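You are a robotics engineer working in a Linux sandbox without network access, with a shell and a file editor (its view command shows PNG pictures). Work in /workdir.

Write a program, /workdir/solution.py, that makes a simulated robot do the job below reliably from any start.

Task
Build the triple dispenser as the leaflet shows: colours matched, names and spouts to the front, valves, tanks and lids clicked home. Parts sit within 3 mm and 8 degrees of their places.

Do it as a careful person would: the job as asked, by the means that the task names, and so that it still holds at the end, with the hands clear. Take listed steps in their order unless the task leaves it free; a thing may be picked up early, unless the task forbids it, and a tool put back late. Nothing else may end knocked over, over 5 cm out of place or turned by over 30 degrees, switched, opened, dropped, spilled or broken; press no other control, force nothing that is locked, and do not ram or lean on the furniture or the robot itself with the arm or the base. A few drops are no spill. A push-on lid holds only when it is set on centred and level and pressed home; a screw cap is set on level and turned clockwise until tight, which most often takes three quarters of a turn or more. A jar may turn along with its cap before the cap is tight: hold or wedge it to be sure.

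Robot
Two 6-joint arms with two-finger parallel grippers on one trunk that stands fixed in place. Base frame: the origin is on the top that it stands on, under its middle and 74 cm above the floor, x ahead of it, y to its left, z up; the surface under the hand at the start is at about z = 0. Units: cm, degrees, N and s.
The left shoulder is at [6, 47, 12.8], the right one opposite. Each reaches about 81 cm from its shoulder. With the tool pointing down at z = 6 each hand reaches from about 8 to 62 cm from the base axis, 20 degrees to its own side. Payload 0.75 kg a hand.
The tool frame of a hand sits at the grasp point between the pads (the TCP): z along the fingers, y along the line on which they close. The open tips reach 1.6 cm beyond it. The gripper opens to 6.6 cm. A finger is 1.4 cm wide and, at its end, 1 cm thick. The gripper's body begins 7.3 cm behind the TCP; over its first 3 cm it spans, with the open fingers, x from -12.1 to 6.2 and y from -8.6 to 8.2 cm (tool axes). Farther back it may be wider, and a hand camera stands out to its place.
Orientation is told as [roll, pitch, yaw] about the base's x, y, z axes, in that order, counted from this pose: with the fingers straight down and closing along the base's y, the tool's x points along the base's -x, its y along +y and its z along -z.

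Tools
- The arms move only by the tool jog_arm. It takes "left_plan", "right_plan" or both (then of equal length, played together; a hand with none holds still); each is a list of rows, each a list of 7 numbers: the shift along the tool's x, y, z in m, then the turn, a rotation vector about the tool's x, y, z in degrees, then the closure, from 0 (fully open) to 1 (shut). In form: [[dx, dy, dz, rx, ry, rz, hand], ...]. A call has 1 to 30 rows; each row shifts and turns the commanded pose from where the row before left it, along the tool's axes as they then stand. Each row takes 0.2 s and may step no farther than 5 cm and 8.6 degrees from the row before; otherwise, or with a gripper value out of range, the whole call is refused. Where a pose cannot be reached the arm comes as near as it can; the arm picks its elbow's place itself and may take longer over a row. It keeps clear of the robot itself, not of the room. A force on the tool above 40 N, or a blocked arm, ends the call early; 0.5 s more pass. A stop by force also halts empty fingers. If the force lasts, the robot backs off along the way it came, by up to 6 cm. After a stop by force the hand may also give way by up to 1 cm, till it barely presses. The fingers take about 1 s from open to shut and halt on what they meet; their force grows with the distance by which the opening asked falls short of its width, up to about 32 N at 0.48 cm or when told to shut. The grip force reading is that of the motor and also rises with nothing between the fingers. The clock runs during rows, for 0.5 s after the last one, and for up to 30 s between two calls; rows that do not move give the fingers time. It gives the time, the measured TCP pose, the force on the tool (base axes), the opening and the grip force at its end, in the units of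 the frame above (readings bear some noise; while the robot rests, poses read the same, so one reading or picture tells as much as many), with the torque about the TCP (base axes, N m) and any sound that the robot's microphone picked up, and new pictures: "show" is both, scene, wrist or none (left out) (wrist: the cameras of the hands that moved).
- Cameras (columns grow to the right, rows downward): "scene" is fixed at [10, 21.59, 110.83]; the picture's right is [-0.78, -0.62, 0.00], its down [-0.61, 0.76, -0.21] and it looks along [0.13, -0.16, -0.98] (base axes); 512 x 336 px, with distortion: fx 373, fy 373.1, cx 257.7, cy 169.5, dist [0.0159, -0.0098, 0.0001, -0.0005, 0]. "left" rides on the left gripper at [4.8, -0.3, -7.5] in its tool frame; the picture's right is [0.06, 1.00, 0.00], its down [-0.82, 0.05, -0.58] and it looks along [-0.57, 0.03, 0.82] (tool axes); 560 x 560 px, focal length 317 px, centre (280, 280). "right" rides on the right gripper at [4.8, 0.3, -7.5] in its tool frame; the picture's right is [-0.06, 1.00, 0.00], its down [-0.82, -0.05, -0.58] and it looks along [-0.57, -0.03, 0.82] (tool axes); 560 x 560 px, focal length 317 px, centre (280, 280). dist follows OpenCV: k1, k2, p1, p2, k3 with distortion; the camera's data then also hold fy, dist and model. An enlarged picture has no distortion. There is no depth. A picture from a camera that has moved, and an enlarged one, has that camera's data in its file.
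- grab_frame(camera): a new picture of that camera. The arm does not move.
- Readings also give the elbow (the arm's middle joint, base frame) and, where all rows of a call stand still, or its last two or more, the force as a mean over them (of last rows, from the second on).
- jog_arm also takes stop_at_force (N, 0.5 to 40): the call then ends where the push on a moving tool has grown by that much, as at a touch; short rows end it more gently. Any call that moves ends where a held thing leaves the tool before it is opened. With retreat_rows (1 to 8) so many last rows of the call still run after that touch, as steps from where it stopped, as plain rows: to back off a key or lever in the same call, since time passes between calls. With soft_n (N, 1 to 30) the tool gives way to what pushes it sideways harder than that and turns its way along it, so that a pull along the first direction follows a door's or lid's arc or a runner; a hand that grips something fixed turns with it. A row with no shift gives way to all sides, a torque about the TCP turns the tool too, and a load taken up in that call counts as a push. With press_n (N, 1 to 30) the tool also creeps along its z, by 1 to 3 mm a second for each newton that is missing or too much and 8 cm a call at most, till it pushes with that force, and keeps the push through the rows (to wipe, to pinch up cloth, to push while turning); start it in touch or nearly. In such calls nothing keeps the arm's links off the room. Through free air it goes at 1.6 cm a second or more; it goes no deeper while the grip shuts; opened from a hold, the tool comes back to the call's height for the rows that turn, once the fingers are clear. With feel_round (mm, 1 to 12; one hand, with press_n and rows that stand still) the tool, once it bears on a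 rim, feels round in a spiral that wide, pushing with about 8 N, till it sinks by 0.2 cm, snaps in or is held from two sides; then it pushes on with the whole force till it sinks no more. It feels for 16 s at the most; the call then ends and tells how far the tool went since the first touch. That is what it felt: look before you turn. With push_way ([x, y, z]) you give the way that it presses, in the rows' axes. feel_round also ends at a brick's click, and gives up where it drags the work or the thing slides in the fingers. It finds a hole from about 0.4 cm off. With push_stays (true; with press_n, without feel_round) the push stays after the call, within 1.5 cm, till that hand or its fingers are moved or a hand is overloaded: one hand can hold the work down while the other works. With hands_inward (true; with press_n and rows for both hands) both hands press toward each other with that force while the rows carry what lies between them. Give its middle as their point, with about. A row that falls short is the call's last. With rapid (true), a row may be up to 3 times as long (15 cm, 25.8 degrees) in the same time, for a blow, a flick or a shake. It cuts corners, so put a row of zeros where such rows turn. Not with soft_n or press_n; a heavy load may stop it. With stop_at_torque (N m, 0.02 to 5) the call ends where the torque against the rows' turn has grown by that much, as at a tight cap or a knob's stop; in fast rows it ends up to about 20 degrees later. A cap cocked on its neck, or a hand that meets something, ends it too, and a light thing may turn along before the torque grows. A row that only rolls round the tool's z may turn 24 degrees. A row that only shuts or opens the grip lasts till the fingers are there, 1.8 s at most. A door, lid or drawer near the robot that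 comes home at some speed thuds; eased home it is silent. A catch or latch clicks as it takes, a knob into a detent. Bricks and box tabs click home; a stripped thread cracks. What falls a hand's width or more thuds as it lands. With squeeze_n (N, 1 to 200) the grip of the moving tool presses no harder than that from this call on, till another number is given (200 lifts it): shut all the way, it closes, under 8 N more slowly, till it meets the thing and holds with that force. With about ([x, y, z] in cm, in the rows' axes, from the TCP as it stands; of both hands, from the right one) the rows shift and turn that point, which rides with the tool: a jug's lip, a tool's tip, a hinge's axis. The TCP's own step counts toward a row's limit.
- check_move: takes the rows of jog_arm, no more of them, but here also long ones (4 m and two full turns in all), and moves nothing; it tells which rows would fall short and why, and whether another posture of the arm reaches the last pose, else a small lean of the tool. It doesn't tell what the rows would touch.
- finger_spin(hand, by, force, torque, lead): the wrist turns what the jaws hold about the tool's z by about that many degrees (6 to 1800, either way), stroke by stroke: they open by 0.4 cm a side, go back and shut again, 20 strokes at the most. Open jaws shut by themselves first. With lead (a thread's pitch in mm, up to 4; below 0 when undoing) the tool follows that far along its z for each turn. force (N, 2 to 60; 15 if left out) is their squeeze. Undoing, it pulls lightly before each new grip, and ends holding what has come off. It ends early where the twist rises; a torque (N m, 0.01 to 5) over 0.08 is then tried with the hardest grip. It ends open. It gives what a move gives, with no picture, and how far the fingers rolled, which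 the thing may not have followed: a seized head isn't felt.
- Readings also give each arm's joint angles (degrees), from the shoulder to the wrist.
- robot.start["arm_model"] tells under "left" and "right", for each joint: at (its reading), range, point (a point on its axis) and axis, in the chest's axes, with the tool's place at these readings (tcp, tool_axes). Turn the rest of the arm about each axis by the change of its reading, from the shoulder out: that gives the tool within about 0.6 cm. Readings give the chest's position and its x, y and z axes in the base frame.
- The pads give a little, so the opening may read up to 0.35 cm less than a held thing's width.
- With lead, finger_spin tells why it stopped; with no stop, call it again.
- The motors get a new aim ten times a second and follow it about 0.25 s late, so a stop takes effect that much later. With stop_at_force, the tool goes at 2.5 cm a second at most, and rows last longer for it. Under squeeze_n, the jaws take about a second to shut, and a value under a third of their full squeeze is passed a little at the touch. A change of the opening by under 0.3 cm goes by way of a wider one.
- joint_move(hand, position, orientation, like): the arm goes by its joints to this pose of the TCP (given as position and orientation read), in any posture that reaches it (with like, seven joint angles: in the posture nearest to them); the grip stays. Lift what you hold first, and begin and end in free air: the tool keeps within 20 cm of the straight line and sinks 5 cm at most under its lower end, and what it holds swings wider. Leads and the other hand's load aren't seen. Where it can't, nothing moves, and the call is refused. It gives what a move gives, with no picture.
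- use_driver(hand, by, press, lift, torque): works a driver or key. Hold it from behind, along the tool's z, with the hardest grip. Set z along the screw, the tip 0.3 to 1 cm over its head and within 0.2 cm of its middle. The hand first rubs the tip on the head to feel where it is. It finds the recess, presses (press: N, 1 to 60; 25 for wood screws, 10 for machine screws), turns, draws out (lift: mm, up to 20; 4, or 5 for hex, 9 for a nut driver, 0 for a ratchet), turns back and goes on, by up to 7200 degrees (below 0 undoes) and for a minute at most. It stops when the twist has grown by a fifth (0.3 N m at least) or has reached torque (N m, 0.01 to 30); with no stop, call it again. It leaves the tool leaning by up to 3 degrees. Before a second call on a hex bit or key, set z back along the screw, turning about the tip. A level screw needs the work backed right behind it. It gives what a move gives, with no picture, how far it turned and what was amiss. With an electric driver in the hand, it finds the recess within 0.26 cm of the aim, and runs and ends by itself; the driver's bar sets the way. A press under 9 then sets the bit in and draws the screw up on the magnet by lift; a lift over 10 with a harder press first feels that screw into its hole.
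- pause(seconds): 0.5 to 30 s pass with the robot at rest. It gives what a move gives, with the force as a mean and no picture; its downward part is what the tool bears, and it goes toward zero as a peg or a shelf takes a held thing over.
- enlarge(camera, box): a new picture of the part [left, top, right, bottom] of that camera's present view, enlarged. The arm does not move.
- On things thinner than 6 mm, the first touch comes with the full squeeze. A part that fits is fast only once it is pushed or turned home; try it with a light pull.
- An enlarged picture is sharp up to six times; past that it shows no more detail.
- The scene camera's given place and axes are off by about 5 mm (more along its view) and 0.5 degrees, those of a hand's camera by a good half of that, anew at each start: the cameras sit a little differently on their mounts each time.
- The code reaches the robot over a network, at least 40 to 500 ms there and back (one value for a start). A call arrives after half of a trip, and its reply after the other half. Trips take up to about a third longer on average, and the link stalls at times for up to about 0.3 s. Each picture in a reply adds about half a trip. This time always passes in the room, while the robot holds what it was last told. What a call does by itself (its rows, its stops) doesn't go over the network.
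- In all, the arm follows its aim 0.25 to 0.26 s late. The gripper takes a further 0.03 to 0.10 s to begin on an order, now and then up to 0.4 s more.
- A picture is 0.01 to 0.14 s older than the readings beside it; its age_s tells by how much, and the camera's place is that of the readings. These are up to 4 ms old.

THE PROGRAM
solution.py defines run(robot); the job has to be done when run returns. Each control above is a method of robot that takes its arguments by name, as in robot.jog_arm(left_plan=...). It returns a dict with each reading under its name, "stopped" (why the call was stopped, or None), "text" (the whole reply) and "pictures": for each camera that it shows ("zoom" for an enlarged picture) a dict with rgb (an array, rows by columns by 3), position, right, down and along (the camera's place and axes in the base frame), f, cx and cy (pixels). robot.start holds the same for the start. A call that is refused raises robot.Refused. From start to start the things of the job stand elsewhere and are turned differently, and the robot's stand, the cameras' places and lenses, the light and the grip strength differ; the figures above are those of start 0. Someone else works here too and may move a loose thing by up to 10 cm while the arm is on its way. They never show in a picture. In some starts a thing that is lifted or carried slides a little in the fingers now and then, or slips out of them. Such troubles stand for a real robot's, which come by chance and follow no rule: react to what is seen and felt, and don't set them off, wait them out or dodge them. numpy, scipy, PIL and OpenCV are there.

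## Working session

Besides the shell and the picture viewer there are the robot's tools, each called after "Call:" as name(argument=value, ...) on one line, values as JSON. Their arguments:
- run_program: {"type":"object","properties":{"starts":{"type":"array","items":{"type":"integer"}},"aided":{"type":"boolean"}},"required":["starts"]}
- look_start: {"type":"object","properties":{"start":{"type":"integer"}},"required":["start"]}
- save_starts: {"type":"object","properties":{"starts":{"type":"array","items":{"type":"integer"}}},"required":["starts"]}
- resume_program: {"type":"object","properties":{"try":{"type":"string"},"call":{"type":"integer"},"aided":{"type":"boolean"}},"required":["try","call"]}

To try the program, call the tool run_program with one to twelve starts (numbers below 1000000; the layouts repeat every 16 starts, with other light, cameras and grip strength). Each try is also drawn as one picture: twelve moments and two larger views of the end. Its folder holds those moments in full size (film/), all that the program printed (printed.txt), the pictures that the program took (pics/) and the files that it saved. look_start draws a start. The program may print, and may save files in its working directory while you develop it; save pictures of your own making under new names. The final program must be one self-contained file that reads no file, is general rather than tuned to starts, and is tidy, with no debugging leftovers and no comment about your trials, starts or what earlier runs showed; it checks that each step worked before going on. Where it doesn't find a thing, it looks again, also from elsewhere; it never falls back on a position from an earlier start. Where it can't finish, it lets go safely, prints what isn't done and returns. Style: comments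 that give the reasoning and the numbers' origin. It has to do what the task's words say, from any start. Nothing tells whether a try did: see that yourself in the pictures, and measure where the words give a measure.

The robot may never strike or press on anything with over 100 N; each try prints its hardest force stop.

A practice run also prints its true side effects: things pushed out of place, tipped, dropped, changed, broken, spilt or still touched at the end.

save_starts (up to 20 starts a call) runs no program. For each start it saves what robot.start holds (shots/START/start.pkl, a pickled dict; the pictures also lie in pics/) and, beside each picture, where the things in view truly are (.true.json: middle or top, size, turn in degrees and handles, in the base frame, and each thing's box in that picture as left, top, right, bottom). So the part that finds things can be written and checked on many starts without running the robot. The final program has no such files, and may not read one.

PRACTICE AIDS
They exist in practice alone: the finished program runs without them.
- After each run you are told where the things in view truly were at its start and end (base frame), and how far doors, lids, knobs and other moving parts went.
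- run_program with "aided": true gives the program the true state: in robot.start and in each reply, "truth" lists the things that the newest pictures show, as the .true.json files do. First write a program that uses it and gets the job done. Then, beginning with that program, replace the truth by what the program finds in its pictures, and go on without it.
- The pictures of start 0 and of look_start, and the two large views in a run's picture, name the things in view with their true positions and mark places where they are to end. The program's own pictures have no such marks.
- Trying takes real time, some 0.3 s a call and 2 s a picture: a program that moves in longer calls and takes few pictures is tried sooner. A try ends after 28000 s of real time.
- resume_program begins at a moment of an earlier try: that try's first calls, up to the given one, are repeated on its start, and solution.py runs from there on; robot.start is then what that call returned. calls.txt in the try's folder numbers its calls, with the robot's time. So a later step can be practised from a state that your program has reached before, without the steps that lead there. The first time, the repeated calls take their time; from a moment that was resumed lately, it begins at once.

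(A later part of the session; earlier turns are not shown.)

```bash
cd /workdir && cat src/70_scene.py src/50_eye.py
```

```text
# ---------------------------------------------------------------------------
# The workbench: what is where, and moving and looking among it.
# ---------------------------------------------------------------------------

STEPS = ("plate", "valve", "seal", "tank", "strainer", "lid")    # the leaflet's steps 2 to 7
PLAIN = {"seal": "black", "strainer": "white"}                   # these fit any column
MIRROR = {"left": 1, "right": -1}
FAINT = 15                                                       # a chance patch of colour can have this much evidence
LEANS = (0, -20, 20, -35, 35)                                    # a hand's tilts for looking at things from the side


class Bench:
    def __init__(self, robot):
        self.calibration, self.ear = Calibration(), Ear()
        self.arms = {side: Arm(robot, side, self.calibration, self.ear) for side in SHOULDERS}
        self.eyes = {side: Eye(arm) for side, arm in self.arms.items()}
        self.surroundings = [Thing("robot", None, np.eye(4), robot_solids())]
        self.columns = {}       # colour -> y in the dispenser's axes
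        self.fitted = []        # parts on the dispenser, in its axes
        self.sightings = []     # all that ever looked like a part on the table
        self.loose = []         # those of them that are believed, the surest first
        self.held = None        # the part in a hand, in the tool's axes
        self.upset = False      # whether anything has fallen; from then on, a new sighting is suspect
        self.parked = set()
        self.guarded = {}

    def dispenser(self, parts, base=True):
        """The base with these fitted parts, as a list of one thing or none."""
        solids = base_solids(self.columns) if base and self.columns else []
        solids += [Solid(apply(part.pose, s.corners), s.colour, s.hole) for part in parts for s in part.solids]
        return [Thing("dispenser", None, self.calibration.base(), solids)] if solids else []

    def fixed(self):
        return self.surroundings + self.dispenser(self.fitted)

    def things(self, but=None):
        return self.fixed() + [part for part in self.loose if part is not but]

    def room(self, but=None, more=()):
        return Room(self.things(but) + list(more), self.guard)

    def guard(self, side, pose):
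        """Close to an arm's foot the robot is asked whether the hand may go there,
        and best with 0.7 cm to spare, since the aim runs ahead of the hand."""
        towards = (SHOULDERS[side] - pose[:3, 3]) * (1, 1, 0)
        points = apply(pose, hand_points(6.6))
        if norm(points[points[:, 2] < 12, :2] - SHOULDERS[side][:2], axis=1).min(initial=np.inf) > 14:
            return 0.0
        key = side, np.round(pose, 1).tobytes()
        if key not in self.guarded:
            self.guarded[key] = next((cost for spare, cost in ((0.7, 0.0), (0, 3.0))
                                      if self.arms[side].may_go(shift(*spare * towards / norm(towards)) @ pose)), np.inf)
        return self.guarded[key]

    def travel(self, side, goal):
        """Brings a hand to a pose by a clear way, with the other hand out of it."""
        for other in set(SHOULDERS) - {side} - self.parked:
            self.park(other)
        self.parked.discard(side)
        self.cross(side, goal)

    def park(self, side):
        self.cross(side, tool_at(27, 47 * MIRROR[side], 23))
        self.parked.add(side)

    def cross(self, side, goal):
        arm = self.arms[side]
        points = hand_points(round(arm.opening, 1))
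        if self.held:
            points = np.r_[points, apply(self.held.pose, self.held.corners[::3])]
        path = find_path(self.room(), side, arm.pose(), goal, points)
        if path is None:
            raise Trouble("there is no clear way")
        arm.follow([q - self.calibration.offsets(side) for q in path])

    def look_at(self, point, distance, sides, yaws=range(0, 360, 30), tilts=(0, -15, -30), dislike=lambda camera: 0.0):
        """Takes a picture with a point in the part of it that the fingers leave
        free, from the nearest vantage that suits. Gives the eye, or None."""
        room, best = self.room(), (np.inf, None, None)
        for side, yaw, tilt in itertools.product(sides, yaws, tilts):
            arm = self.arms[side]
            ray = self.eyes[side].view.rays(np.array([280.0, 115.0]))
            pose = tool_at(0, 0, 0, yaw, tilt)
            pose[:3, 3] = point - apply(pose @ arm.mount(), ray / norm(ray) * distance)
            q = inverse(pose, side)
            cost = posture_cost(q) + dislike(pose @ arm.mount())
            if cost < best[0]:
                cost += np.abs(q - arm.q).max() / 150 + (side in self.parked)
                gap, lowest = room.clearance(q, side, hand_points(6.6))
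                if cost < best[0] and gap > 2 and lowest > 4:
                    best = cost, side, pose
        _, side, pose = best
        if side:
            self.travel(side, pose)
            self.eyes[side].look()
        return self.eyes.get(side)

    def calibrate(self, eye, least=80, view=None):
        """Fits the dispenser in the eye's picture, and so learns where the hand
        truly is. Parts that have play in their places only hide other things."""
        fast = [part for part in self.fitted if part.kind in Ear.FRAILTY]
        slack = self.dispenser([part for part in self.fitted if part not in fast], base=False)
        others = eye.scene(self.loose + slack) + eye.fingers() + eye.carried(self.held)
        expect = eye.expectation(np.eye(4), True)
        fit = eye.fit(self.dispenser(fast)[0].solids, expect, MODEL_ERROR, others, view)
        good = fit.support > 0.55 and fit.hits >= least
        if good:
            self.calibration.update(expect, fit, MODEL_ERROR)
        return good

    def find_dispenser(self):
        for side, x, y in (("left", 26, 11), ("left", 32, 2), ("left", 32, 24), ("right", 28, -12), ("left", 20, 18)):
            self.travel(side, tool_at(x, y, 26))
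            eye = self.eyes[side]
            eye.look()
            score, pose, order = eye.find_dispenser()
            if score > 1.7:
                self.calibration.state[Calibration.BASE] = *pose[:3, 3], heading(pose)
                self.columns = dict(zip(order, (PITCH, 0.0, -PITCH)))
                if self.calibrate(eye, 200):
                    return eye
                self.columns = {}
        raise Trouble("the dispenser's base is not to be seen")

    def find_leaflet(self, eye):
        """It stands behind the dispenser and is about as tall as the hands are high."""
        poses = self.calibration.base() @ np.array([
            shift(x, y) @ turn(z=yaw) for yaw in range(-12, 13, 2) for x in np.arange(8, 32, 0.5) for y in range(-16, 17)])
        scores = eye.leaflet_scores(poses)
        middle = apply(self.calibration.base(), (20, 0, 0))
        for distance in (40, 46):
            eye = self.look_at(middle, distance, [eye.arm.side], yaws=(-30, 0, 30), tilts=(-30, -40),
                               dislike=lambda camera: abs(camera[1, 3] - middle[1]) / 5) or eye
            scores += eye.leaflet_scores(poses)
            if scores.max() > 12:
                self.surroundings.append(Thing("leaflet", None, poses[scores.argmax()], leaflet_solids()))
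                return

    def calibrate_arm(self, side):
        """Three views with the wrist turned differently tell the joints' offsets apart."""
        middle, good = apply(self.calibration.base(), (-4, 0, 2)), 0
        for yaw, distance in ((20, 28), (80, 24), (-40, 23), (50, 30), (-10, 26), (110, 28)):
            yaws = [-MIRROR[side] * (yaw + change) for change in (0, 15, 30)]
            eye = good < 3 and self.look_at(middle, distance, [side], yaws)
            good += bool(eye and self.calibrate(eye))
        if not good:
            raise Trouble(f"the {side} camera does not make out the base")

    def survey(self, side):
        """Looks over one side of the table in overlapping strips, and yields the eye after each."""
        eye, middle = self.eyes[side], self.calibration.state[1] + 11 * MIRROR[side]
        outer = 40 * MIRROR[side]
        for x, y, z, tilt in ((18, middle, 28, 0), (29, middle, 28, 0), (36, middle, 25, -16),
                              (42, outer, 27, -12), (32, outer, 30, 0), (20, outer * 0.85, 30, 0)):
            options = (tool_at(x, y + MIRROR[side] * more, z, 0, tilt) for more in range(0, 30, 3))
            pose = next((pose for pose in options if posture_cost(inverse(pose, side)) < 1.6), None)
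            if pose is not None:
                self.travel(side, pose)
                eye.look()
                yield eye

    def notice(self, eye):
        """Adds the parts in the eye's picture to the sightings."""
        for seen in eye.spot(self.fixed() + [part for part in self.loose if part.fallen]):
            part = next((part for part in self.sightings
                         if str(part) == str(seen) and norm(part.middle() - seen.middle()) < 2 and not part.fallen), None)
            if part is None:
                self.sightings.append(seen)
                part, seen.suspect = seen, self.upset
            else:
                if seen.evidence > min(part.evidence, 25):
                    part.shift_to(seen.pose)
                part.evidence = max(part.evidence, seen.evidence + 0.3 * min(part.evidence, seen.evidence))
            if not (part.front_known or part.suspect) and seen.evidence > FAINT:
                eye.read_front(part, self.things(but=part))
        self.believe()

    def examine(self, part, near):
        """Finds out from two to six sides whether a part is near a point, and how it lies."""
        def dislike(camera):
            """The first view is from above, the next three spread round that, and the last two face the part's front."""
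            way = camera[:3, 3] - near
            hidden = room.distance(near + np.outer(np.linspace(0.25, 1, 8), way)) < 1
            steep, facing = angle_between(way, (0, 0, 1)) / 15, angle_between(way, -part.pose[:3, 0]) / 10
            alike = sum(max(0, 55 - angle_between(way, shot.camera[:3, 3] - near)) / 10 for shot in shots)
            return steep * (not shots) + facing * (len(shots) > 3) + 5 * hidden + alike

        # Suspect sightings hereabouts are likely this very part, seen amiss.
        self.sightings = [other for other in self.sightings
                          if other is not part and not (other.suspect and norm((other.middle() - near)[:2]) < 4)]
        self.believe()
        # A part that the hand has laid down most likely still points that way.
        room, shots, axis = self.room(), [], 0.8 * part.pose[:3, 2] if part.fallen else np.array([0, 0, 0.01])
        known = self.fixed() + [other for other in self.loose if not other.suspect]
        for count in range(1, 7):
            eye = self.look_at(near, 22, SHOULDERS, tilts=LEANS, dislike=dislike)
            if not eye:
                return False
            self.calibrate(eye, 150)
            shots.append(Shot(eye.zoom(near, 7), eye.arm.camera(), eye.scene(known) + eye.fingers(0.3), part.colour))
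            if count not in (1, 3):
                score, part.resting, part.pose, lead = find_pose(shots, part, near, axis)
                if score < (0.45 if count < 4 else 0.57):
                    return False
                if count > 3 and (lead > 1 or part.kind == "seal"):
                    break
        part.suspect, part.fallen, part.evidence = False, not (part.resting and part.pose[2, 2] > 0.98), 500
        part.front_known = lead > 1 or part.kind not in GRASP_YAWS
        part.shift_to(shift(z=-part.lowest(part.pose) * part.resting) @ part.pose)
        self.sightings.append(part)
        self.believe()
        return True

    def believe(self):
        """Keeps the surest sighting in each place. A faint one counts only for a part that is still missing."""
        self.loose = []
        for part in sorted(self.sightings, key=lambda part: -part.evidence):
            wanted = (3 if part.kind in PLAIN else 1) - sum(str(other) == str(part) for other in self.fitted)
            missing = wanted > sum(str(other) == str(part) for other in self.loose)
            apart = all(norm((part.middle() - other.middle())[:2]) > 2.5 for other in self.loose)
            if apart and (missing or (wanted and part.evidence > FAINT + 5)):
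                self.loose.append(part)

    def forget(self, part):
        """Drops a part from the table, with all else that was seen in its place."""
        self.sightings = [other for other in self.sightings
                          if other is not part and (other in self.loose or norm((other.middle() - part.middle())[:2]) > 2.5)]
        self.believe()


# ---------------------------------------------------------------------------
# The hand cameras, tied to the calibration.
# ---------------------------------------------------------------------------

# What no model of a fixed thing gets right: shifts and turns of its fit.
MODEL_ERROR = spread(0.025, 0.025, 0.04, 0.15, 0.15, 0.08)


class Eye:
    """The camera on an arm's hand, with its latest picture."""

    def __init__(self, arm):
        self.arm, self.calibration = arm, arm.calibration
        picture = arm.robot.start["pictures"][arm.side]
        # The fingers fill the sides of a picture from row 205 down.
        self.white, self.tints = table_colour(picture["rgb"][:200].reshape(-1, 3)), []
        self.view = View(picture, self.white)
        self.find_mount()

    def receive(self, reply, name):
        picture = reply["pictures"][name]
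        self.arm.ear.hear(reply)
        self.arm.is_read_at(picture_pose(picture) @ inv(self.arm.nominal_mount))
        return picture

    def look(self):
        picture = self.receive(self.arm.robot.grab_frame(camera=self.arm.side), self.arm.side)
        self.balance(picture)
        self.view = View(picture, self.white)
        return self.view

    def balance(self, picture):
        """Exposure and cast differ from camera to camera, so colours are told relative to
        the table's. That is learnt from high views of the stretch before the leaflet."""
        camera = self.arm.camera()
        pixels = np.stack(np.meshgrid(np.arange(0, 560, 6), np.arange(0, 200, 6)), -1).reshape(-1, 2)
        rays = self.view.rays(pixels) @ camera[:3, :3].T
        ground = camera[:2, 3] + rays[:, :2] * camera[2, 3] / np.maximum(-rays[:, 2:], 0.01)
        columns, rows = pixels[(np.abs(ground - (28, 0)) < (18, 55)).all(1)].T
        if camera[2, 3] > 24 and len(rows) > len(pixels) / 2:
            self.tints.append(table_colour(picture["rgb"][rows, columns]))
            self.white = np.median(self.tints, 0)

    def zoom(self, point, radius):
        """An enlarged view of a ball round a point."""
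        seen = apply(inv(self.arm.camera()), point)
        half = np.clip(self.view.f * radius / max(seen[2], 1), self.view.size[0] / 12, self.view.size[0] / 2 - 1)
        middle = np.clip(self.view.pixels(seen), half, self.view.size - half)
        box = [int(round(value)) for value in (*(middle - half), *(middle + half))]
        return View(self.receive(self.arm.robot.enlarge(camera=self.arm.side, box=box), "zoom"), self.white)

    def find_mount(self):
        """The fingers' outline tells how the camera really sits on the hand."""
        rows = Calibration.MOUNT[self.arm.side]

        def expect():
            slopes = np.zeros((6, 40))
            slopes[:, rows] = -adjoint(self.arm.mount())
            return inv(self.arm.mount()), slopes

        pose, slopes = expect()
        fit = Fit(self.view, finger_solids(self.arm.opening), pose, slopes @ self.calibration.cov @ slopes.T,
                  reaches=(30, 22, 12, 6, 3, 3), step=3)
        if fit.support > 0.8:
            self.calibration.update(expect, fit, spread(0.02, 0.02, 0.03, 0.05, 0.05, 0.05))

    def fingers(self, margin=0.12):
        return [(solid, inv(self.arm.mount())) for solid in finger_solids(self.arm.opening, margin)]

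    def scene(self, things):
        """These things as (solid, pose) in the camera's axes."""
        to_camera = inv(self.arm.camera())
        return [(solid, to_camera @ thing.pose) for thing in things for solid in thing.solids]

    def carried(self, part):
        """The same for a part in this hand, whose pose is in the tool's axes."""
        return [(solid, inv(self.arm.mount()) @ part.pose) for solid in part.solids] if part else []

    def expectation(self, pose, on_base):
        """A function that predicts where the camera sees a pose, given in the
        dispenser's axes or the robot's, and how that depends on the calibration."""
        side = self.arm.side

        def expect():
            slopes = np.zeros((6, 40))
            world = self.calibration.base() @ pose if on_base else pose
            if on_base:
                slopes[:, Calibration.BASE] = adjoint(inv(world) @ frame(self.calibration.state[:3]))[:, [0, 1, 2, 5]]
            joints = -adjoint(inv(world) @ self.arm.pose()) @ jacobian(self.arm.true_joints(), side)
            slopes[:, Calibration.OFFSETS[side]] = slopes[:, Calibration.PLAY[side]] = joints
            slopes[:, Calibration.MOUNT[side]] = -adjoint(inv(world) @ self.arm.camera())
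            return inv(self.arm.camera()) @ world, slopes

        return expect

    def fit(self, solids, expect, own, others, view=None):
        """Fits solids near where they are expected, searching as far as that is in doubt."""
        view = view or self.view
        pose, slopes = expect()
        cov = 2 * slopes @ self.calibration.cov @ slopes.T + own
        corners = np.concatenate([solid.corners for solid in solids if solid.colour])
        seen = apply(pose, corners)
        corners = corners[view.inside(view.pixels(seen), -40) & (seen[:, 2] > 1)]
        changes = np.linalg.cholesky(cov).T
        moved = np.array([(view.pixels(apply(pose @ twist(change), corners)) - view.pixels(apply(pose, corners))).ravel()
                          for change in changes])
        reach = int(np.clip(2.5 * norm(moved) / max(len(corners), 1) ** 0.5, 5, 60))

        def fit_from(start):
            return Fit(view, solids, start, cov, others, reaches=(min(reach, 14), min(reach, 8), 5, 3, 3))

        fit = fit_from(view.align(solids, pose, others, reach)[0] if reach > 9 else pose)
        if fit.support < 0.7 and reach > 40 and fit.seen > 60:
            # So far off, a large thing is not only shifted but warped. It is sought
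            # again from a grid of starts along the two ways that are most in doubt.
            ways = np.linalg.svd(moved, full_matrices=False)[0].T[:2] @ changes
            starts = [view.align(solids, pose @ twist(steps @ ways), others, 24)
                      for steps in itertools.product(np.arange(-1.8, 1.9, 0.6), repeat=2)]
            starts.sort(key=lambda start: -start[1])
            fit = max([fit] + [fit_from(start) for start, _ in starts[:4]], key=lambda fit: fit.hits)
        return fit

    def find_dispenser(self):
        """Searches the picture, redrawn as from above, for the three coloured
        pairs of rims. Gives a score (near 3 for a clear view), pose and colour order."""
        per_cm, best = 2.5, (0.0, None, None)
        steps = np.arange(-34, 34, 1 / per_cm)
        across = np.abs(np.arange(-10, 11)) / per_cm
        for yaw in range(-24, 25, 4):
            ahead = shift(34, 0, 0) @ turn(z=yaw)
            columns = dict.fromkeys(COLOURS, 0.0)
            for x, z, (a, b) in ((0, DECK + SOCKET_RIM, (2.5, 2.5)), (SLOT_X, FLOOR + SLOT_RIM, (0.9, 2.9))):
                grid = np.stack(np.meshgrid(steps + x, steps, [z], indexing="ij"), -1)[:, :, 0]
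                pixels = self.view.pixels(apply(inv(self.arm.camera()) @ ahead, grid))
                above = self.view.sample(pixels)
                off_rim = np.maximum(across[:, None] - a, across - b)
                near, far = np.exp(-(off_rim / 0.4) ** 2), np.exp(-off_rim ** 2)
                for colour in COLOURS:
                    like = likeness(above, colour).clip(0, 1) * self.view.inside(pixels)
                    rim = cv2.filter2D(like, -1, near / near.sum() - far / far.sum())
                    columns[colour] = columns[colour] + np.sqrt(cv2.dilate(rim, None).clip(0))
            for order in itertools.permutations(COLOURS):
                total = sum(np.roll(columns[colour], round(k * PITCH * per_cm), 1) for colour, k in zip(order, (-1, 0, 1)))
                _, score, _, (j, i) = cv2.minMaxLoc(cv2.GaussianBlur(total, (0, 0), 1))
                if score > best[0]:
                    best = score, ahead @ shift(steps[i], steps[j]), order
        return best

    def leaflet_scores(self, poses):
        """For each pose, how much whiter the picture is inside the sheet's edges than outside."""
        across, up = np.linspace(-20, 20, 24), np.linspace(1, 20, 8)
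        white = likeness(cv2.GaussianBlur(self.view.image, (0, 0), 1), "white").clip(0, 1.2)
        white[self.view.mask(self.fingers(0.4))] = np.nan
        sides = []
        for inset in (0.6, -0.6):
            edge = [(inset, y, 0) for y in across] + [(x, y, 0) for x in up for y in both(21 - inset)]
            edge = np.c_[apply(turn(y=-60), edge), np.ones(len(edge))]
            pixels = self.view.pixels((edge @ (inv(self.arm.camera()) @ poses).transpose(0, 2, 1))[..., :3])
            columns, rows = np.moveaxis(np.round(pixels).astype(int).clip(0, self.view.size - 1), -1, 0)
            sides.append(np.where(self.view.inside(pixels), white[rows, columns], np.nan))
        return np.nansum((sides[0] - sides[1]).clip(-0.4, 0.4), 1)

    def spot(self, known):
        """The loose parts in the picture. `known` things are looked past."""
        view, camera = self.view, self.arm.camera()
        others = self.scene(known) + self.fingers()
        rays = view.rays(np.stack(np.meshgrid(*map(np.arange, view.size)), -1)) @ camera[:3, :3].T
        ground = camera[:3, 3] + rays * (camera[2, 3] - 2) / np.maximum(-rays[..., 2:], 0.01)
        # Past 60 degrees from the vertical, things hide each other and their places are too unsure.
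        free = (-rays[..., 2] > 0.5 * norm(rays, axis=2)) & (np.abs(ground[..., :2] - (38, 0)) < (36, 70)).all(2)
        free &= ~view.mask(others, grow=2)
        smooth, found = cv2.GaussianBlur(view.image, (0, 0), 1), []
        for colour in (*COLOURS, "black", "white"):
            like = likeness(smooth, colour)
            if colour == "white":
                like = like - cv2.morphologyEx(like, cv2.MORPH_OPEN, np.ones((25, 25), np.uint8))
            patches = (like > (0.55 if colour == "black" else 0.25)) & free
            for contour in cv2.findContours(patches.astype(np.uint8), cv2.RETR_EXTERNAL, cv2.CHAIN_APPROX_NONE)[0]:
                contour = contour if colour in COLOURS else cv2.convexHull(contour)
                if cv2.contourArea(contour) > 50:
                    blob = (cv2.drawContours(np.zeros(free.shape, np.uint8), [contour], 0, 1, -1) > 0) & free
                    match = blob.sum() > 50 and self.identify(blob, colour, float(np.median(like[blob])), free, others)
                    if match:
                        found.append(match)
                        free &= ~view.mask(self.scene([match]))
        return found

    def strays(self, part, known):
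        """Where patches lie that have about a part's colour and size and are none of the `known` things, the likeliest first."""
        view, camera, others, found = self.view, self.arm.camera(), self.scene(known) + self.fingers(0.5), []
        shows = patches(view, part.colour, others) > 0
        shows = cv2.morphologyEx(shows.astype(np.uint8), cv2.MORPH_OPEN, np.ones((3, 3), np.uint8))
        _, _, sizes, middles = cv2.connectedComponentsWithStats(shows)
        size = np.ptp(whole_solids(part.kind, part.colour)[0].corners, axis=0)
        for area, middle, depth in zip(sizes[1:, cv2.CC_STAT_AREA], middles[1:], view.cast(others, middles[1:])[1]):
            ray = camera[:3, :3] @ view.rays(middle)
            depth = min(depth, camera[2, 3] / max(-ray[2], 0.01)) - size.min() / 2
            share, point = area * (depth / view.f) ** 2 / (size.prod() / size.min()), camera[:3, 3] + depth * ray
            # The robot's own dark feet and pole are left out.
            on_table = (np.abs(point - (36, 0, 8)) < (36, 75, 10)).all() and norm(point[:2]) > 9
            if 0.25 < share < 3 and depth > 12 and on_table and norm(np.abs(point[:2]) - SHOULDERS["left"][:2]) > 12:
                found.append((abs(np.log(share)), point))
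        return [point for _, point in sorted(found, key=lambda stray: stray[0])]

    def identify(self, blob, colour, depth_of_colour, free, others):
        """Tries each kind of part on a patch of colour. Gives the part that fits best, if any does."""
        view, camera, best = self.view, self.arm.camera(), (0, None)
        # The table shows through a tank, which leaves it little more than half the colour.
        kinds = ["tank"] * (depth_of_colour < 0.9) + ["plate", "valve", "lid"] * (depth_of_colour > 0.6)
        kinds = {"white": ["strainer"], "black": ["seal"]}.get(colour, kinds)
        target = np.argwhere(blob).mean(0)[::-1]

        def on_table(pixel, height):
            ray = camera[:3, :3] @ view.rays(pixel)
            return (camera[:3, 3] - ray * (camera[2, 3] - height) / ray[2]) * (1, 1, 0)

        for kind in kinds:
            guesses = []
            for yaw in range(0, {"plate": 180, "valve": 90}.get(kind, 1), 15):
                part = Thing(kind, colour, turn(z=yaw))
                height = part.middle()[2]
                part.pose[:3, 3] = on_table(target, height)
                for _ in range(3):
                    shape = view.mask(self.scene([part])[:1]) & free
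                    moments = cv2.moments(shape.astype(np.uint8))
                    middle = np.array([moments["m10"], moments["m01"]]) / moments["m00"] if shape.any() else target
                    part.pose[:3, 3] += on_table(target, height) - on_table(middle, height)
                guesses.append(((shape & blob).sum() / (shape | blob).sum(), part))
            overlap, part = max(guesses, key=lambda guess: guess[0])
            if overlap > 0.5:
                fit = self.fit(part.solids, self.expectation(part.pose, False), spread(0.4, 0.4, 0.05, 0.3, 0.3, 8), others)
                part.pose, part.evidence = camera @ fit.pose, fit.hits * fit.support * overlap ** 2
                score = overlap + fit.support
                if fit.support > 0.6 and fit.hits > 6 and score > best[0]:
                    best = score, part
        return best[1]

    def read_front(self, part, others):
        """Looks closely for a plate's name or a valve's spout. If the picture
        tells, turns the part's pose so that they face its front and returns True."""
        if part.kind == "plate" and abs(self.facing(part)) < 0.33:
            return False
        view = self.zoom(part.middle(), 6)
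        others = self.scene(others) + self.fingers()
        fit = self.fit(part.solids, self.expectation(part.pose, False), spread(0.15, 0.15, 0.05, 0.3, 0.3, 3), others, view)
        if fit.support < 0.6:
            return False

        def visible(points, pose):
            """The pixels of those of the points that nothing hides."""
            seen = apply(pose, points)
            pixels = view.pixels(seen)
            depth = view.cast([(solid, pose) for solid in part.solids[:2]] + others, pixels)[1]
            return pixels[view.inside(pixels) & (depth > seen[:, 2] - 0.1)]

        if part.kind == "plate":
            away = 0 if self.facing(part) > 0 else 180
            grid = [(-0.7, y, z) for y in np.linspace(-1.6, 1.6, 50) for z in np.linspace(1.1, 1.9, 12)]
            pixels = visible(grid, fit.pose @ turn(z=away))
            if len(pixels) < len(grid) / 2:
                return False
            # White letters lift the colour's weakest channel well above that of the bare face.
            weakest = view.sample(pixels[:, None]).min(2)
            lettered = (weakest > 1.5 * np.percentile(weakest, 20) + 0.03).mean()
            if 0.03 < lettered < 0.1:
                return False
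            yaw = away if lettered >= 0.1 else away + 180
        else:
            # Polished metal mirrors light and dark in streaks, where the table is even.
            light = np.log(cv2.GaussianBlur(view.image.mean(2), (0, 0), 1.5) + 0.1)
            streaks = np.hypot(*np.gradient(light)) * view.f / fit.pose[2, 3]
            grid = [(x, y, 1.5) for x in np.linspace(-4.6, -3, 16) for y in np.linspace(-0.4, 0.4, 7)]
            shares = []
            for yaw in range(0, 360, 90):
                columns, rows = visible(grid, fit.pose @ turn(z=yaw)).astype(int).T
                shares.append((streaks[rows, columns] > 1.0).mean() if len(rows) > 25 else np.nan)
            shares = np.array(shares)
            if (shares > 0.35).sum() != 1 or (shares > 0.2).sum() != 1:
                return False
            yaw = 90 * np.nanargmax(shares)
        part.pose, part.front_known = part.pose @ turn(z=yaw), True
        return True

    def facing(self, part):
        """The cosine between a part's front and the way to the camera."""
        way = self.arm.camera()[:3, 3] - part.middle()
        return -part.pose[:3, 0] @ way / norm(way)
```

```bash
cd /workdir && sed -n 1,175p src/80_job.py; ls runs/068_start269 | head -80; tail -40 runs/068_start269/printed.txt
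```

```text
# ---------------------------------------------------------------------------
# The hands' work: taking a part, setting it down, and fitting it.
# ---------------------------------------------------------------------------

# Where each kind of part ends: its x and z in the dispenser's axes; the heights over
# that at which it meets the rim or the stub that guides it, below which it counts
# as in (with 0.4 for the arm's own error) and at which it is let go; and whether
# it needs an enlarged picture. The parts high on a column are let go
# early: 2 N sideways up there would lever the valve out of its catch.
Seat = collections.namedtuple("Seat", "x z entry inside release fine")
SEATS = {"plate": Seat(SLOT_X, FLOOR, SLOT_RIM, 0.5, 0.08, True),
         "valve": Seat(0, DECK, SOCKET_RIM, 0.35, 0.15, True),
         "seal": Seat(0, DECK + 3.6, 1.6, 0.8, 0.12, True),
         "tank": Seat(0, DECK + 3.6, 0.75, 0.5, 0.25, False),
         "strainer": Seat(0, DECK + 9.8, 1.8, 1.65, 1.4, False),
         "lid": Seat(0, DECK + 10.8, 2.0, 1.6, 1.2, False)}
# How far apart the finger tips are to press on a part: on its rim, or shut on its middle.
TIPS_APART = {"seal": 1.7, "tank": 3.8, "strainer": 3.8, "lid": 0.0}
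SOFT_GRIP = 6      # N; with that, fingers that close off the middle cannot lever a column far
APPROACH = 3.3     # the careful descent begins this far above the entry
# Play and chamfer catch a part that is up to 0.17 cm off. After two misses, the aim goes round the place by this much.
DETOURS = ((0, 0), (0, 0), (0.14, 0), (-0.14, 0), (0, 0.14), (0, -0.14))


class Hands(Bench):
    def seat(self, kind, column):
        return shift(SEATS[kind].x, self.columns[column], SEATS[kind].z)

    def measure(self, eye, part, doubt):
        """Fits a loose part again in the eye's picture. If it rests on the table, this also tells the hand's height."""
        if part.resting:
            part.pose[2, 3] -= part.lowest(part.pose)
        carry = adjoint(inv(part.pose) @ shift(*part.middle()))
        height, lean = (0.05, 0.3 + part.fallen) if part.resting else (0.3, 8 * doubt)
        expect, own = eye.expectation(part.pose, False), carry @ spread(doubt, doubt, height, lean, lean, 8 * doubt) @ carry.T
        solids = whole_solids(part.kind, part.colour) if part.fallen else part.solids
        fit = eye.fit(solids, expect, own, eye.scene(self.things(but=part)) + eye.fingers())
        if fit.support < (0.45 if part.fallen else 0.55) or fit.hits < 15:
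            # A fallen part stays known, so that the next try is from another side.
            part.suspect = part.fallen
            if not part.fallen:
                self.forget(part)
            raise Trouble(f"the {part} is not where it was")
        self.calibration.update(expect, fit, own + MODEL_ERROR * 4)
        part.shift_to(eye.arm.camera() @ fit.pose)

    def pick(self, part, move):
        side, hold, opening = move.side, HOLDS[part.kind], gape(part, move.grasp)
        arm, eye = self.arms[side], self.eyes[side]
        arm.closure = 1 - opening / 6.6
        high = lifted(part.pose @ move.grasp, max(CRUISE + 0.5 - hold.height, HOVER + 2), side)
        self.travel(side, shift(z=HOVER) @ part.pose @ move.grasp if high is None else forward(high, side))
        # Someone may have moved the part, or put another beside it.
        eye.look()
        self.notice(eye)
        self.measure(eye, part, 0.7)
        goal = part.pose @ move.grasp
        if station_cost(self.room(but=part), side, goal, opening) + self.guard(side, goal) == np.inf:
            raise Trouble(f"there is no room for the hand at the {part}")
        for _ in range(2):
            arm.line(shift(z=HOVER) @ part.pose @ move.grasp)
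            eye.look()
            self.measure(eye, part, 0.25)
            goal, point = part.pose @ move.grasp, pinch(part.kind)[:3, 3]
            arm.approach(goal, point, 0.6)
            arm.lower(goal, point, 0.05, 0.6, 0.6)
            # A joint that sticks and jumps may overshoot. 0.3 cm too deep on a plate, the tips would meet its slot's rim.
            if arm.height(goal, point) > -0.25:
                break
        if arm.height(goal, point) > 0.45:
            raise Trouble(f"the fingers met something over the {part}")
        arm.grip(0)
        if abs(arm.opening - width(part, move.grasp)) > 0.5 + 0.3 * part.fallen:
            part.suspect = part.fallen
            raise Trouble(f"the fingers did not close on the {part}")
        self.forget(part)
        # The pads centre and align the part; along them it stays as it stood.
        miss = untwist(inv(arm.pose() @ pinch(part.kind)) @ goal @ pinch(part.kind)) * (1, 0, 1, 0, 1, 0)
        part.pose = pinch(part.kind) @ twist(miss) @ inv(move.grasp @ pinch(part.kind))
        self.held, part.cov = part, np.zeros((6, 6))
        arm.rise(HOVER)
        eye.look()
        if not self.measure_held(eye, doubt=4):
            raise Trouble(f"the {part} has slipped")

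    def shove(self, part, move):
        """Pushes a part clear with the shut fingers, slowly, as it may roll."""
        arm, eye, tip = self.arms[move.side], self.eyes[move.side], np.array([0, 0, TIP])
        way = (move.goal - part.pose)[:3, 3]
        part.relays += 1
        part.failures[move.side, move.tilt] += 1
        arm.closure = 1.0
        self.travel(move.side, shift(z=HOVER) @ part.pose @ move.grasp)
        eye.look()
        self.measure(eye, part, 0.5)
        start, part.suspect = part.pose @ move.grasp, True
        arm.approach(start, tip, 0.9)
        arm.lower(start, tip, 0.05, 0.45, 0.6)
        start = arm.pose()
        arm.follow([arm.joints_for(shift(*share * way) @ start) for share in np.linspace(0.05, 1.1, 20)])
        part.pose = shift(*way) @ part.pose
        arm.rise(HOVER)

    def measure_held(self, eye, view=None, doubt=1):
        """Fits the part in the hand, starting from where it last was. If it is not there, it has
        slid along the pads or pivoted on them, and is sought. Gives whether it is still held well."""
        part, view, mount = self.held, view or eye.view, eye.arm.mount()
        if part.fallen:
            # It is only set down again, by touch.
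            return eye.arm.opening > 0.3
        others = eye.scene(self.things()) + eye.fingers()
        carry = adjoint(inv(part.pose) @ pinch(part.kind))

        def attempt(slip, doubt):
            cov = part.cov + carry @ spread(*np.multiply((0.04, 0.012, 0.035, 0.13, 0.4, 0.17), doubt)) @ carry.T
            pose = pinch(part.kind) @ twist(slip) @ inv(pinch(part.kind)) @ part.pose
            return Fit(view, part.solids, inv(mount) @ pose, cov, others, reaches=(12, 8, 5, 3, 3))

        fit = attempt(np.zeros(6), doubt)
        if fit.support < 0.6:
            slips = itertools.product((-0.6, 0, 0.6), (0,), (0, 0.6), (0,), (-14, -7, 0, 7, 14), (0,))
            sought = max((attempt(np.array(slip), 6) for slip in slips), key=lambda fit: fit.hits * fit.support)
            fit = sought if sought.support > 0.7 and sought.hits > fit.hits else fit
        if abs(eye.arm.opening - width(part, inv(part.pose))) > 0.5 or (fit.support < 0.22 and fit.seen > 25):
            # It may hang by its very top, and is reckoned to until it has been set down.
            tool = eye.arm.pose()
            hang = apply(tool, (0, 0, TIP))[2] + 0.3 - apply(tool @ part.pose, part.corners)[:, 2].max()
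            part.pose, part.suspect = inv(tool) @ shift(z=min(hang, 0)) @ tool @ part.pose, True
            return False
        part.pose, part.cov = mount @ fit.pose, fit.cov
        return True

    def sight(self, eye, enlarged=False):
        """Measures the dispenser and the held part in one picture, so that the camera's own errors cancel."""
        view = eye.zoom(apply(eye.arm.pose(), self.held.pose[:3, 3]), 4.2) if enlarged else eye.look()
        self.calibrate(eye, 40, view)
        if not self.measure_held(eye, view):
            raise Trouble(f"the {self.held} has slipped")

    def let_go(self, side, pose, among):
        """Opens the hand and lifts it. The part is then at this pose, and one of that list."""
        arm, part = self.arms[side], self.held
        opening = gape(part, inv(part.pose))
        self.held, part.pose = None, pose
        among.append(part)
        self.believe()
        arm.grip(opening)
        arm.rise(HOVER)

    def set_down(self, side, place):
        """Stands the held part on the table. It goes on down till the part bears, however that may have slid."""
        arm, part = self.arms[side], self.held
        self.travel(side, shift(z=APPROACH) @ place @ inv(part.pose))
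        self.eyes[side].look()
        self.measure_held(self.eyes[side])
        goal, foot = place @ inv(part.pose), part.middle() if part.fallen else part.pose[:3, 3]
        if arm.height(goal, foot) < APPROACH - 1.2:
            arm.line(shift(z=APPROACH) @ goal)
        arm.approach(goal, foot, 0.9)
        arm.lower(goal, foot, -0.5 - apply(goal, (0, 0, TIP))[2], 0.35, 0.3)
        if arm.height(goal, foot) > 0.7:
            raise Trouble(f"something stands where the {part} was to be set down")
        pose, part.suspect = arm.pose() @ part.pose, part.suspect or part.fallen
        self.let_go(side, pose if part.fallen else shift(*pose[:2, 3]) @ turn(z=heading(pose)), self.sightings)

    def insert(self, side, column, place):
        """Brings the held part to its place, given in the dispenser's axes."""
        arm, eye, part = self.arms[side], self.eyes[side], self.held
        seat, clicked = SEATS[part.kind], functools.partial(self.ear.is_fast, part.kind, column)

        def aim(detour=(0, 0)):
            """The tool's pose that seats the part, and the part's foot on the tool."""
            tool = self.calibration.base() @ place @ inv(part.pose)
calls.txt
detail.txt
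film
film.png
o001.jpg
o002.jpg
o003.jpg
o004.jpg
o005.jpg
o006.jpg
o007.jpg
o008.jpg
o009.jpg
o010.jpg
o011.jpg
o012.jpg
o013.jpg
o014.jpg
o015.jpg
o016.jpg
o017.jpg
o018.jpg
o019.jpg
o020.jpg
o021.jpg
o022.jpg
o023.jpg
o024.jpg
o025.jpg
o026.jpg
o027.jpg
o028.jpg
o029.jpg
o030.jpg
o031.jpg
o032.jpg
o033.jpg
o034.jpg
o035.jpg
o036.jpg
o037.jpg
o038.jpg
o039.jpg
o040.jpg
o041.jpg
o042.jpg
o043.jpg
o044.jpg
o045.jpg
o046.jpg
o047.jpg
o048.jpg
o049.jpg
o050.jpg
o051.jpg
o052.jpg
o053.jpg
o054.jpg
o055.jpg
o056.jpg
o057.jpg
o058.jpg
o059.jpg
o060.jpg
o061.jpg
o062.jpg
o063.jpg
o064.jpg
o065.jpg
o066.jpg
o067.jpg
o068.jpg
o069.jpg
o070.jpg
o071.jpg
o072.jpg
o073.jpg
o074.jpg
o075.jpg
o076.jpg
base [36.31 10.21 -0.02  0.45] n 18 least 15 fronts? 0 t 94.0
Giving up: the green plate is not where it was.
Not done: green plate, blue valve, green valve, orange valve, blue seal, green seal, orange seal, blue tank, green tank, orange tank, blue strainer, green strainer, orange strainer, blue lid, green lid, orange lid.
o.pla r0 wedge1; g.pla l0 thud DROP:travel seat=inf seat=inf; <green plate does not sit in its plac>; X88^; !pla c181 ; <green plate is not where it was.>; X91^; !pla c198 ; <green plate is not where it was.>; X91^; !pla c215 ; <green plate is not where it was.>; X91^; !pla c232 ; <green plate is not where it was.>; X91^; !pla c249 ; <green plate is not where it was.>; X91^; !pla c266 ; <green plate is not where it was.>; X91^; !pla c283 ; <green plate is not where it was.>; X91^; !pla c300 ; <green plate is not where it was.>; X91^; !pla c317 
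owed 0 1.000 cpu 190
```

View /workdir/runs/068_start269/o047.jpg

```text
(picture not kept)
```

```bash
cd /workdir && cat src/30_vision.py; cat dev/inj.py; cat mk.sh
```

```text
# ---------------------------------------------------------------------------
# Vision. A thing's pose is found by moving its model until the model's
# outline lies on the edges of the right colour in the picture.
# ---------------------------------------------------------------------------

def table_colour(pixels):
    """The commonest tint among the lighter pixels: that of the bare table."""
    light = pixels.sum(1)
    pixels = pixels[light >= 0.75 * np.percentile(light, 75)] + 1.0
    tint = np.log(pixels[:, [0, 2]] / pixels[:, [1]])
    middle = np.median(tint, 0)
    for radius in (0.15, 0.08, 0.05, 0.05):
        distance = norm(tint - middle, axis=1)
        near = distance <= max(radius, distance.min())
        middle = np.median(tint[near], 0)
    return np.median(pixels[near], 0)


def likeness(pixels, colour):
    """How much pixels (divided by the table's colour) look like this colour:
    about 0 for the table and 1 for a solid part. Black and white are told by
    ratios of brightness, so that a shadow does not weaken their edges."""
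    red, green, blue = np.moveaxis(pixels, -1, 0)
    mean = (red + green + blue) / 3
    if colour == "black":
        return -np.log(np.maximum(np.maximum(red, green), blue) + 0.04) / 1.2
    if colour.startswith("shade"):
        return np.log(mean + 0.06) / 0.35
    if colour == "white":
        return np.log(np.minimum(np.minimum(red, green), blue) + 0.15) / 0.45
    warm = (red - blue) * 0.707 / (mean + 0.08)
    leafy = (2 * green - red - blue) * 0.408 / (mean + 0.08)
    if colour == "pale":
        # Unlike the beige table, it is neutral; the dark base and the blue parts are much bluer still.
        return np.clip(-warm / 0.07, -0.05, 1) * np.clip(3 + 10 * warm, 0, 1) * np.clip(5 * mean - 2.5, 0, 1) * (leafy < 0.12)
    if colour == "orange":
        return np.clip(warm / 0.6, -0.05, 1.3)
    if colour == "green":
        return np.clip(leafy / 0.42, -0.05, 1.3)
    return np.clip((-warm - 0.1 - np.maximum(leafy, 0)) / 0.62, -0.05, 1.3)


class View:
    """One picture. Its methods take points and poses in the camera's axes."""

    def __init__(self, picture, white):
        self.image = (picture["rgb"] / white).astype(np.float32)
        self.size = np.array(self.image.shape[1::-1])
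        self.f = picture["f"]
        self.centre = np.array([picture["cx"], picture["cy"]]) - 0.5

    def shrunk(self, factor):
        picture = {"rgb": cv2.resize(self.image, None, fx=1 / factor, fy=1 / factor, interpolation=cv2.INTER_AREA),
                   "f": self.f / factor, "cx": (self.centre[0] + 0.5) / factor, "cy": (self.centre[1] + 0.5) / factor}
        return View(picture, 1)

    def pixels(self, points):
        return self.centre + self.f * points[..., :2] / np.maximum(points[..., 2:], 0.3)

    def rays(self, pixels):
        return np.concatenate([(pixels - self.centre) / self.f, np.ones(pixels.shape[:-1] + (1,))], -1)

    def inside(self, pixels, border=4):
        return ((pixels > border) & (pixels < self.size - 1 - border)).all(-1)

    def sample(self, pixels):
        flat = pixels.reshape(len(pixels), -1, 2).astype(np.float32)
        values = cv2.remap(self.image, flat[..., 0], flat[..., 1], cv2.INTER_LINEAR,
                           borderMode=cv2.BORDER_REPLICATE)
        return values.reshape(pixels.shape[:-1] + (3,))

    def cast(self, scene, pixels):
        """Which of the scene's (solid, pose) each pixel shows (-1: none), and at what depth."""
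        rays, depth, which = self.rays(pixels), np.full(len(pixels), np.inf), np.full(len(pixels), -1)
        for index, (solid, pose) in enumerate(scene):
            corners = apply(pose, solid.corners)
            if corners[:, 2].max() < 0.3:
                continue
            hull = self.pixels(corners)
            near = np.flatnonzero(((pixels > hull.min(0)) & (pixels < hull.max(0))).all(1))
            if len(near):
                normals = solid.planes[:, :3] @ pose[:3, :3].T
                slope = rays[near] @ normals.T + 1e-12
                reach = (normals @ pose[:3, 3] - solid.planes[:, 3]) / slope
                enter = np.where(slope < 0, reach, 0).max(1)
                leave = np.where(slope > 0, reach, np.inf).min(1)
                hit = (enter < leave) & (enter < depth[near])
                depth[near[hit]], which[near[hit]] = enter[hit], index
        return which, depth

    def mask(self, scene, grow=0):
        mask = np.zeros(self.image.shape[:2], np.uint8)
        for solid, pose in scene:
            corners = apply(pose, solid.corners)
            if corners[:, 2].min() > 0.3:
                hull = cv2.convexHull(np.round(self.pixels(corners) * 8).astype(np.int32))
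                cv2.fillConvexPoly(mask, hull, 1, shift=3)
        return (cv2.dilate(mask, np.ones((2 * grow + 1,) * 2, np.uint8)) if grow else mask) > 0

    def coverage(self, solid, pose, others):
        """The share of a solid's visible face that shows its colour; 1 if too little is visible to tell."""
        pixels = np.argwhere(self.mask([(solid, pose)]))[::5, ::-1].astype(float)
        pixels = pixels[self.cast([(solid, pose)] + others, pixels)[0] == 0]
        return (likeness(self.sample(pixels[:, None]), solid.colour) > 0.3).mean() if len(pixels) > 60 else 1.0

    def align(self, solids, pose, others, reach):
        """Slides a model up to `reach` pixels to where its colours stand out
        most from what surrounds it. Gives the new pose and that contrast."""
        drawn = self.mask([(solid, pose) for solid in solids if solid.colour])
        if not drawn.any():
            return pose, 0.0
        x, y, width, height = cv2.boundingRect(drawn.astype(np.uint8))
        room = reach + 6
        window = np.s_[max(y - room, 0):y + height + room, max(x - room, 0):x + width + room]
        free, total = ~self.mask(others)[window], 0.0
        for colour in {solid.colour for solid in solids} - {None}:
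            shape = self.mask([(solid, pose) for solid in solids if solid.colour == colour and not solid.hole])
            shape = (shape & ~self.mask([(solid, pose) for solid in solids if solid.hole]))[window].astype(np.float32)
            pattern = shape - cv2.GaussianBlur(shape, (0, 0), 3)
            like = likeness(self.image[window], colour).clip(0, 1.3)
            detail = cv2.copyMakeBorder((like - cv2.GaussianBlur(like, (0, 0), 8)) * free, *[reach] * 4, cv2.BORDER_CONSTANT)
            total = total + cv2.matchTemplate(detail, pattern, cv2.TM_CCORR) / (np.abs(pattern).sum() + 30)
        _, contrast, _, place = cv2.minMaxLoc(total)
        middle = np.array([x + width / 2, y + height / 2])
        return frame(rotation=swing(self.rays(middle), self.rays(middle + place - reach))) @ pose, contrast

    def outline(self, solid, pose, step):
        """Points every `step` pixels round a solid's outline: in its own axes,
        in the picture, and the outward directions there."""
        corners = apply(pose, solid.corners)
        if corners[:, 2].min() < 1:
            return np.zeros((0, 3)), np.zeros((0, 2)), np.zeros((0, 2))
        flat = self.pixels(corners)
        a = cv2.convexHull(flat.astype(np.float32), returnPoints=False)[:, 0]
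        b = np.roll(a, -1)
        sides = flat[b] - flat[a]
        lengths = norm(sides, axis=1) + 1e-9
        ends = np.r_[0, np.cumsum(lengths)]
        along = np.arange(step / 2, ends[-1], step)
        k = np.searchsorted(ends, along) - 1
        a, b, share = a[k], b[k], ((along - ends[k]) / lengths[k])[:, None]
        pixels = flat[a] + share * sides[k]
        normals = sides[k, ::-1] * (1, -1) / lengths[k, None]
        normals *= np.sign(((pixels - flat.mean(0)) * normals).sum(1))[:, None]
        share = share * corners[a, 2:] / (share * corners[a, 2:] + (1 - share) * corners[b, 2:])
        return solid.corners[a] * (1 - share) + solid.corners[b] * share, pixels, normals

    def edges(self, pixels, normals, colour, reach):
        """Looks up to `reach` pixels along each normal for the step out of this
        colour. Gives the edge's offset and its strength."""
        steps = np.arange(-reach - 4, reach + 4.1, 0.5)
        sideways = np.array([-1.5, 0, 1.5])[:, None] * (normals[:, ::-1] * (1, -1))[:, None, None]
        line = self.sample(pixels[:, None, None] + steps[:, None, None] * normals[:, None, None] + sideways).mean(2)
        # A face seen at a glancing angle mirrors the room and keeps only a quarter
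        # of its colour. Levelling off the scale makes its outer edge the strongest.
        like = likeness(line, colour)
        total = np.cumsum(0.55 * np.tanh(like / 0.3) if colour in COLOURS else like, 1)
        k, rows = np.arange(8, len(steps) - 8), np.arange(len(pixels))
        strength = (total[:, k - 1] - total[:, k - 6] - total[:, k + 5] + total[:, k]) / 5
        strength = np.abs(strength) if colour.startswith("shade") else strength
        best = np.argmax(np.minimum(strength, 0.4 + 0.3 * strength) * (1 - 0.5 * (steps[k] / reach) ** 2), 1)
        # The share of each pixel that has the inner colour places the edge to a fraction of a pixel.
        around = line[rows[:, None], k[best, None] + np.arange(-7, 8)]
        inner, outer = around[:, 1:4].mean(1), around[:, -4:-1].mean(1)
        contrast = inner - outer
        share = np.einsum("nkc,nc->nk", around[:, 3:-3] - outer[:, None], contrast)
        share = np.clip(share / ((contrast ** 2).sum(1, keepdims=True) + 1e-9), 0, 1)
        return steps[k[best]] + (share.sum(1) - 4.5) / 2, strength[rows, best]


class Fit:
    """A model fitted to a view.

    `pose` and `cov` say where the solids are expected in the camera's axes and
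    how surely (as a twist in the solids' own axes); `others` are the (solid,
    pose) that may hide them. Afterwards `pose` and `cov` include what the
    picture shows, `seen` counts the outline points that ought to be visible
    and `support` is the share of them that lie on an edge."""

    # Neighbouring edge points share their errors, so each counts as worse than it is.
    EDGE_SIGMA = 1.3
    WEAKEST_EDGE = 0.14

    def __init__(self, view, solids, pose, cov, others=(), reaches=(14, 8, 4, 3), step=5):
        self.view, self.solids, self.others, self.step = view, solids, list(others), step
        prior, change = np.linalg.inv(cov), np.zeros(6)
        self.pose, self.information = pose, np.zeros((6, 6))
        # An enlarged picture also enlarges what the model has wrong.
        scale = float(np.clip(view.f / 450, 1, 2))
        sigma = self.EDGE_SIGMA * scale
        for reach in np.round(np.multiply(reaches, scale)):
            points, targets, normals = self.measure(reach)
            for width in (reach, 0.6 * reach, 0.35 * reach, 0.35 * reach):
                error, slopes = self.errors(points, targets, normals)
                weights = 1 / (1 + (error / width) ** 2) ** 2 / max(sigma, 0.35 * reach) ** 2
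                self.information = slopes.T @ (slopes * weights[:, None])
                change -= np.linalg.solve(self.information + prior, slopes.T @ (weights * error) + prior @ change)
                self.pose = pose @ twist(change)
        self.on_edge = np.abs(self.errors(points, targets, normals)[0]) < sigma
        self.targets = targets
        self.cov = np.linalg.inv(self.information + prior)
        self.change = change
        self.hits = int(self.on_edge.sum())
        self.support = self.hits / max(self.seen, 1)

    def measure(self, reach):
        view = self.view
        drawn = [(k, s) for k, s in enumerate(self.solids) if s.colour]
        outlines = [view.outline(solid, self.pose, self.step) for _, solid in drawn]
        owner = np.concatenate([np.full(len(o[0]), k) for (k, _), o in zip(drawn, outlines)]).astype(int)
        points, pixels, normals = (np.concatenate(column) for column in zip(*outlines))
        scene = [(solid, self.pose) for solid in self.solids] + self.others
        colours = np.array([solid.colour or "" for solid, _ in scene] + [""])
        colour, hole = colours[owner], np.array([s.hole for s in self.solids])[owner]
        # A point counts if nothing lies before it, and its own colour does not go on beyond it.
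        own = len(self.solids)
        within = view.cast(scene, pixels - 0.7 * normals)[0]
        beyond, behind = view.cast(scene, pixels + 3 * normals)
        depth = apply(self.pose, points)[:, 2]
        open_beyond = (colours[beyond] != colour) & ((beyond < own) | (behind > depth - 0.6))
        visible = (within < own) & (colours[within] == colour) & (hole | open_beyond) & view.inside(pixels)
        normals = np.where(hole[:, None], -normals, normals)
        found, offsets = np.zeros(len(points), bool), np.zeros(len(points))
        for name in set(colour[visible]):
            k = np.flatnonzero(visible & (colour == name))
            offsets[k], strength = view.edges(pixels[k], normals[k], name, reach)
            found[k] = strength > self.WEAKEST_EDGE
        # An edge that borders on something nearer is that thing's edge. One where
        # another thing of the same colour ends tells nothing either way.
        targets = pixels + offsets[:, None] * normals
        inner = view.cast(self.others, (targets - 1.5 * normals)[found])[0]
        outer, distance = view.cast(self.others, (targets + 2 * normals)[found])
        shared = (colours[own:][inner] == colour[found]) & (colours[own:][outer] != colour[found])
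        self.seen = int(visible.sum() - shared.sum())
        found[found] = (distance > depth[found] - 0.6) & ~shared
        return points[found], targets[found], normals[found]

    def errors(self, points, targets, normals):
        """The points' distances from their edges, and how these change with a twist."""
        seen = apply(self.pose, points)
        depth = np.maximum(seen[:, 2:], 0.3)
        slope = np.c_[normals, -(normals * seen[:, :2]).sum(1, keepdims=True) / depth] * self.view.f / depth
        slope = slope @ self.pose[:3, :3]
        error = ((self.view.pixels(seen) - targets) * normals).sum(1)
        return error, np.c_[slope, np.radians(np.cross(points, slope))]

# ---- drop injection ----
import random
P_DROP=.12; CAP=40
class I: rnd=None; mode=None; job=None; done=set(); n=0; k=0
@wrapm(Job,'carry')
def _(old,self,part,move,column=None):
    I.job=self; I.rnd=random.Random(int(abs(part.pose[0,3]*1e4))); I.mode=None
    key=(part.kind,column)
    if column and key not in I.done and I.rnd.random()<P_DROP*dict(tank=2,valve=2).get(part.kind,1):
        I.done.add(key); I.mode=I.rnd.choice(['travel']); I.k=I.rnd.randrange(0,5)
    old(self,part,move,column)
@wrapm(Arm,'send')
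def _(old,self,rows,**k):
    if I.mode and I.job.held and rows:
        names=[f.name for f in traceback.extract_stack()]
        hit=I.mode=='travel' and 'cross' in names or I.mode=='rise' and 'rise' in names
        if I.mode=='nudge' and 'nudge' in names: I.k-=1; hit=I.k<0
        if hit:
            n=len(rows); a=I.rnd.randrange(1,max(2,n-3)) if I.mode!='nudge' else 0
            part=I.job.held; wide=max(0,1-(self.opening+1.2)/6.6)
            rows=[list(r) for r in rows[:a+3]]+self.still(1); rows=[list(r) for r in rows]
            for r in rows[a:]: r[6]=wide
            old(self,rows); old(self,self.still(2))
            log('   INJECT',I.mode,a,n,self.pose()[:3,3],'c%d'%S.calls); S.note.append('DROP:%s'%I.mode); I.mode=None
            self.command=self.q+self.sag; self.way=np.zeros(6)
            raise Trouble('the held thing left the tool')
    old(self,rows,**k)
#!/bin/bash
# mk.sh [dev files]: dev build + offline smoke check
cd /workdir; cat dev/full.py "$@" > dev/x.py; python3 build.py dev/x.py || exit 1
mkdir -p /tmp/mock; cd /tmp/mock; python3 - <<'P'
import pickle,runpy,glob
st=pickle.load(open(sorted(glob.glob('/workdir/shots/*/start.pkl'))[0],'rb'))
class R:
    start=st
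    class Refused(Exception): pass
    def __getattr__(s,n): return lambda **k: dict(st,stopped=None,text='')
runpy.run_path('/workdir/solution.py')['run'](R())
P
```

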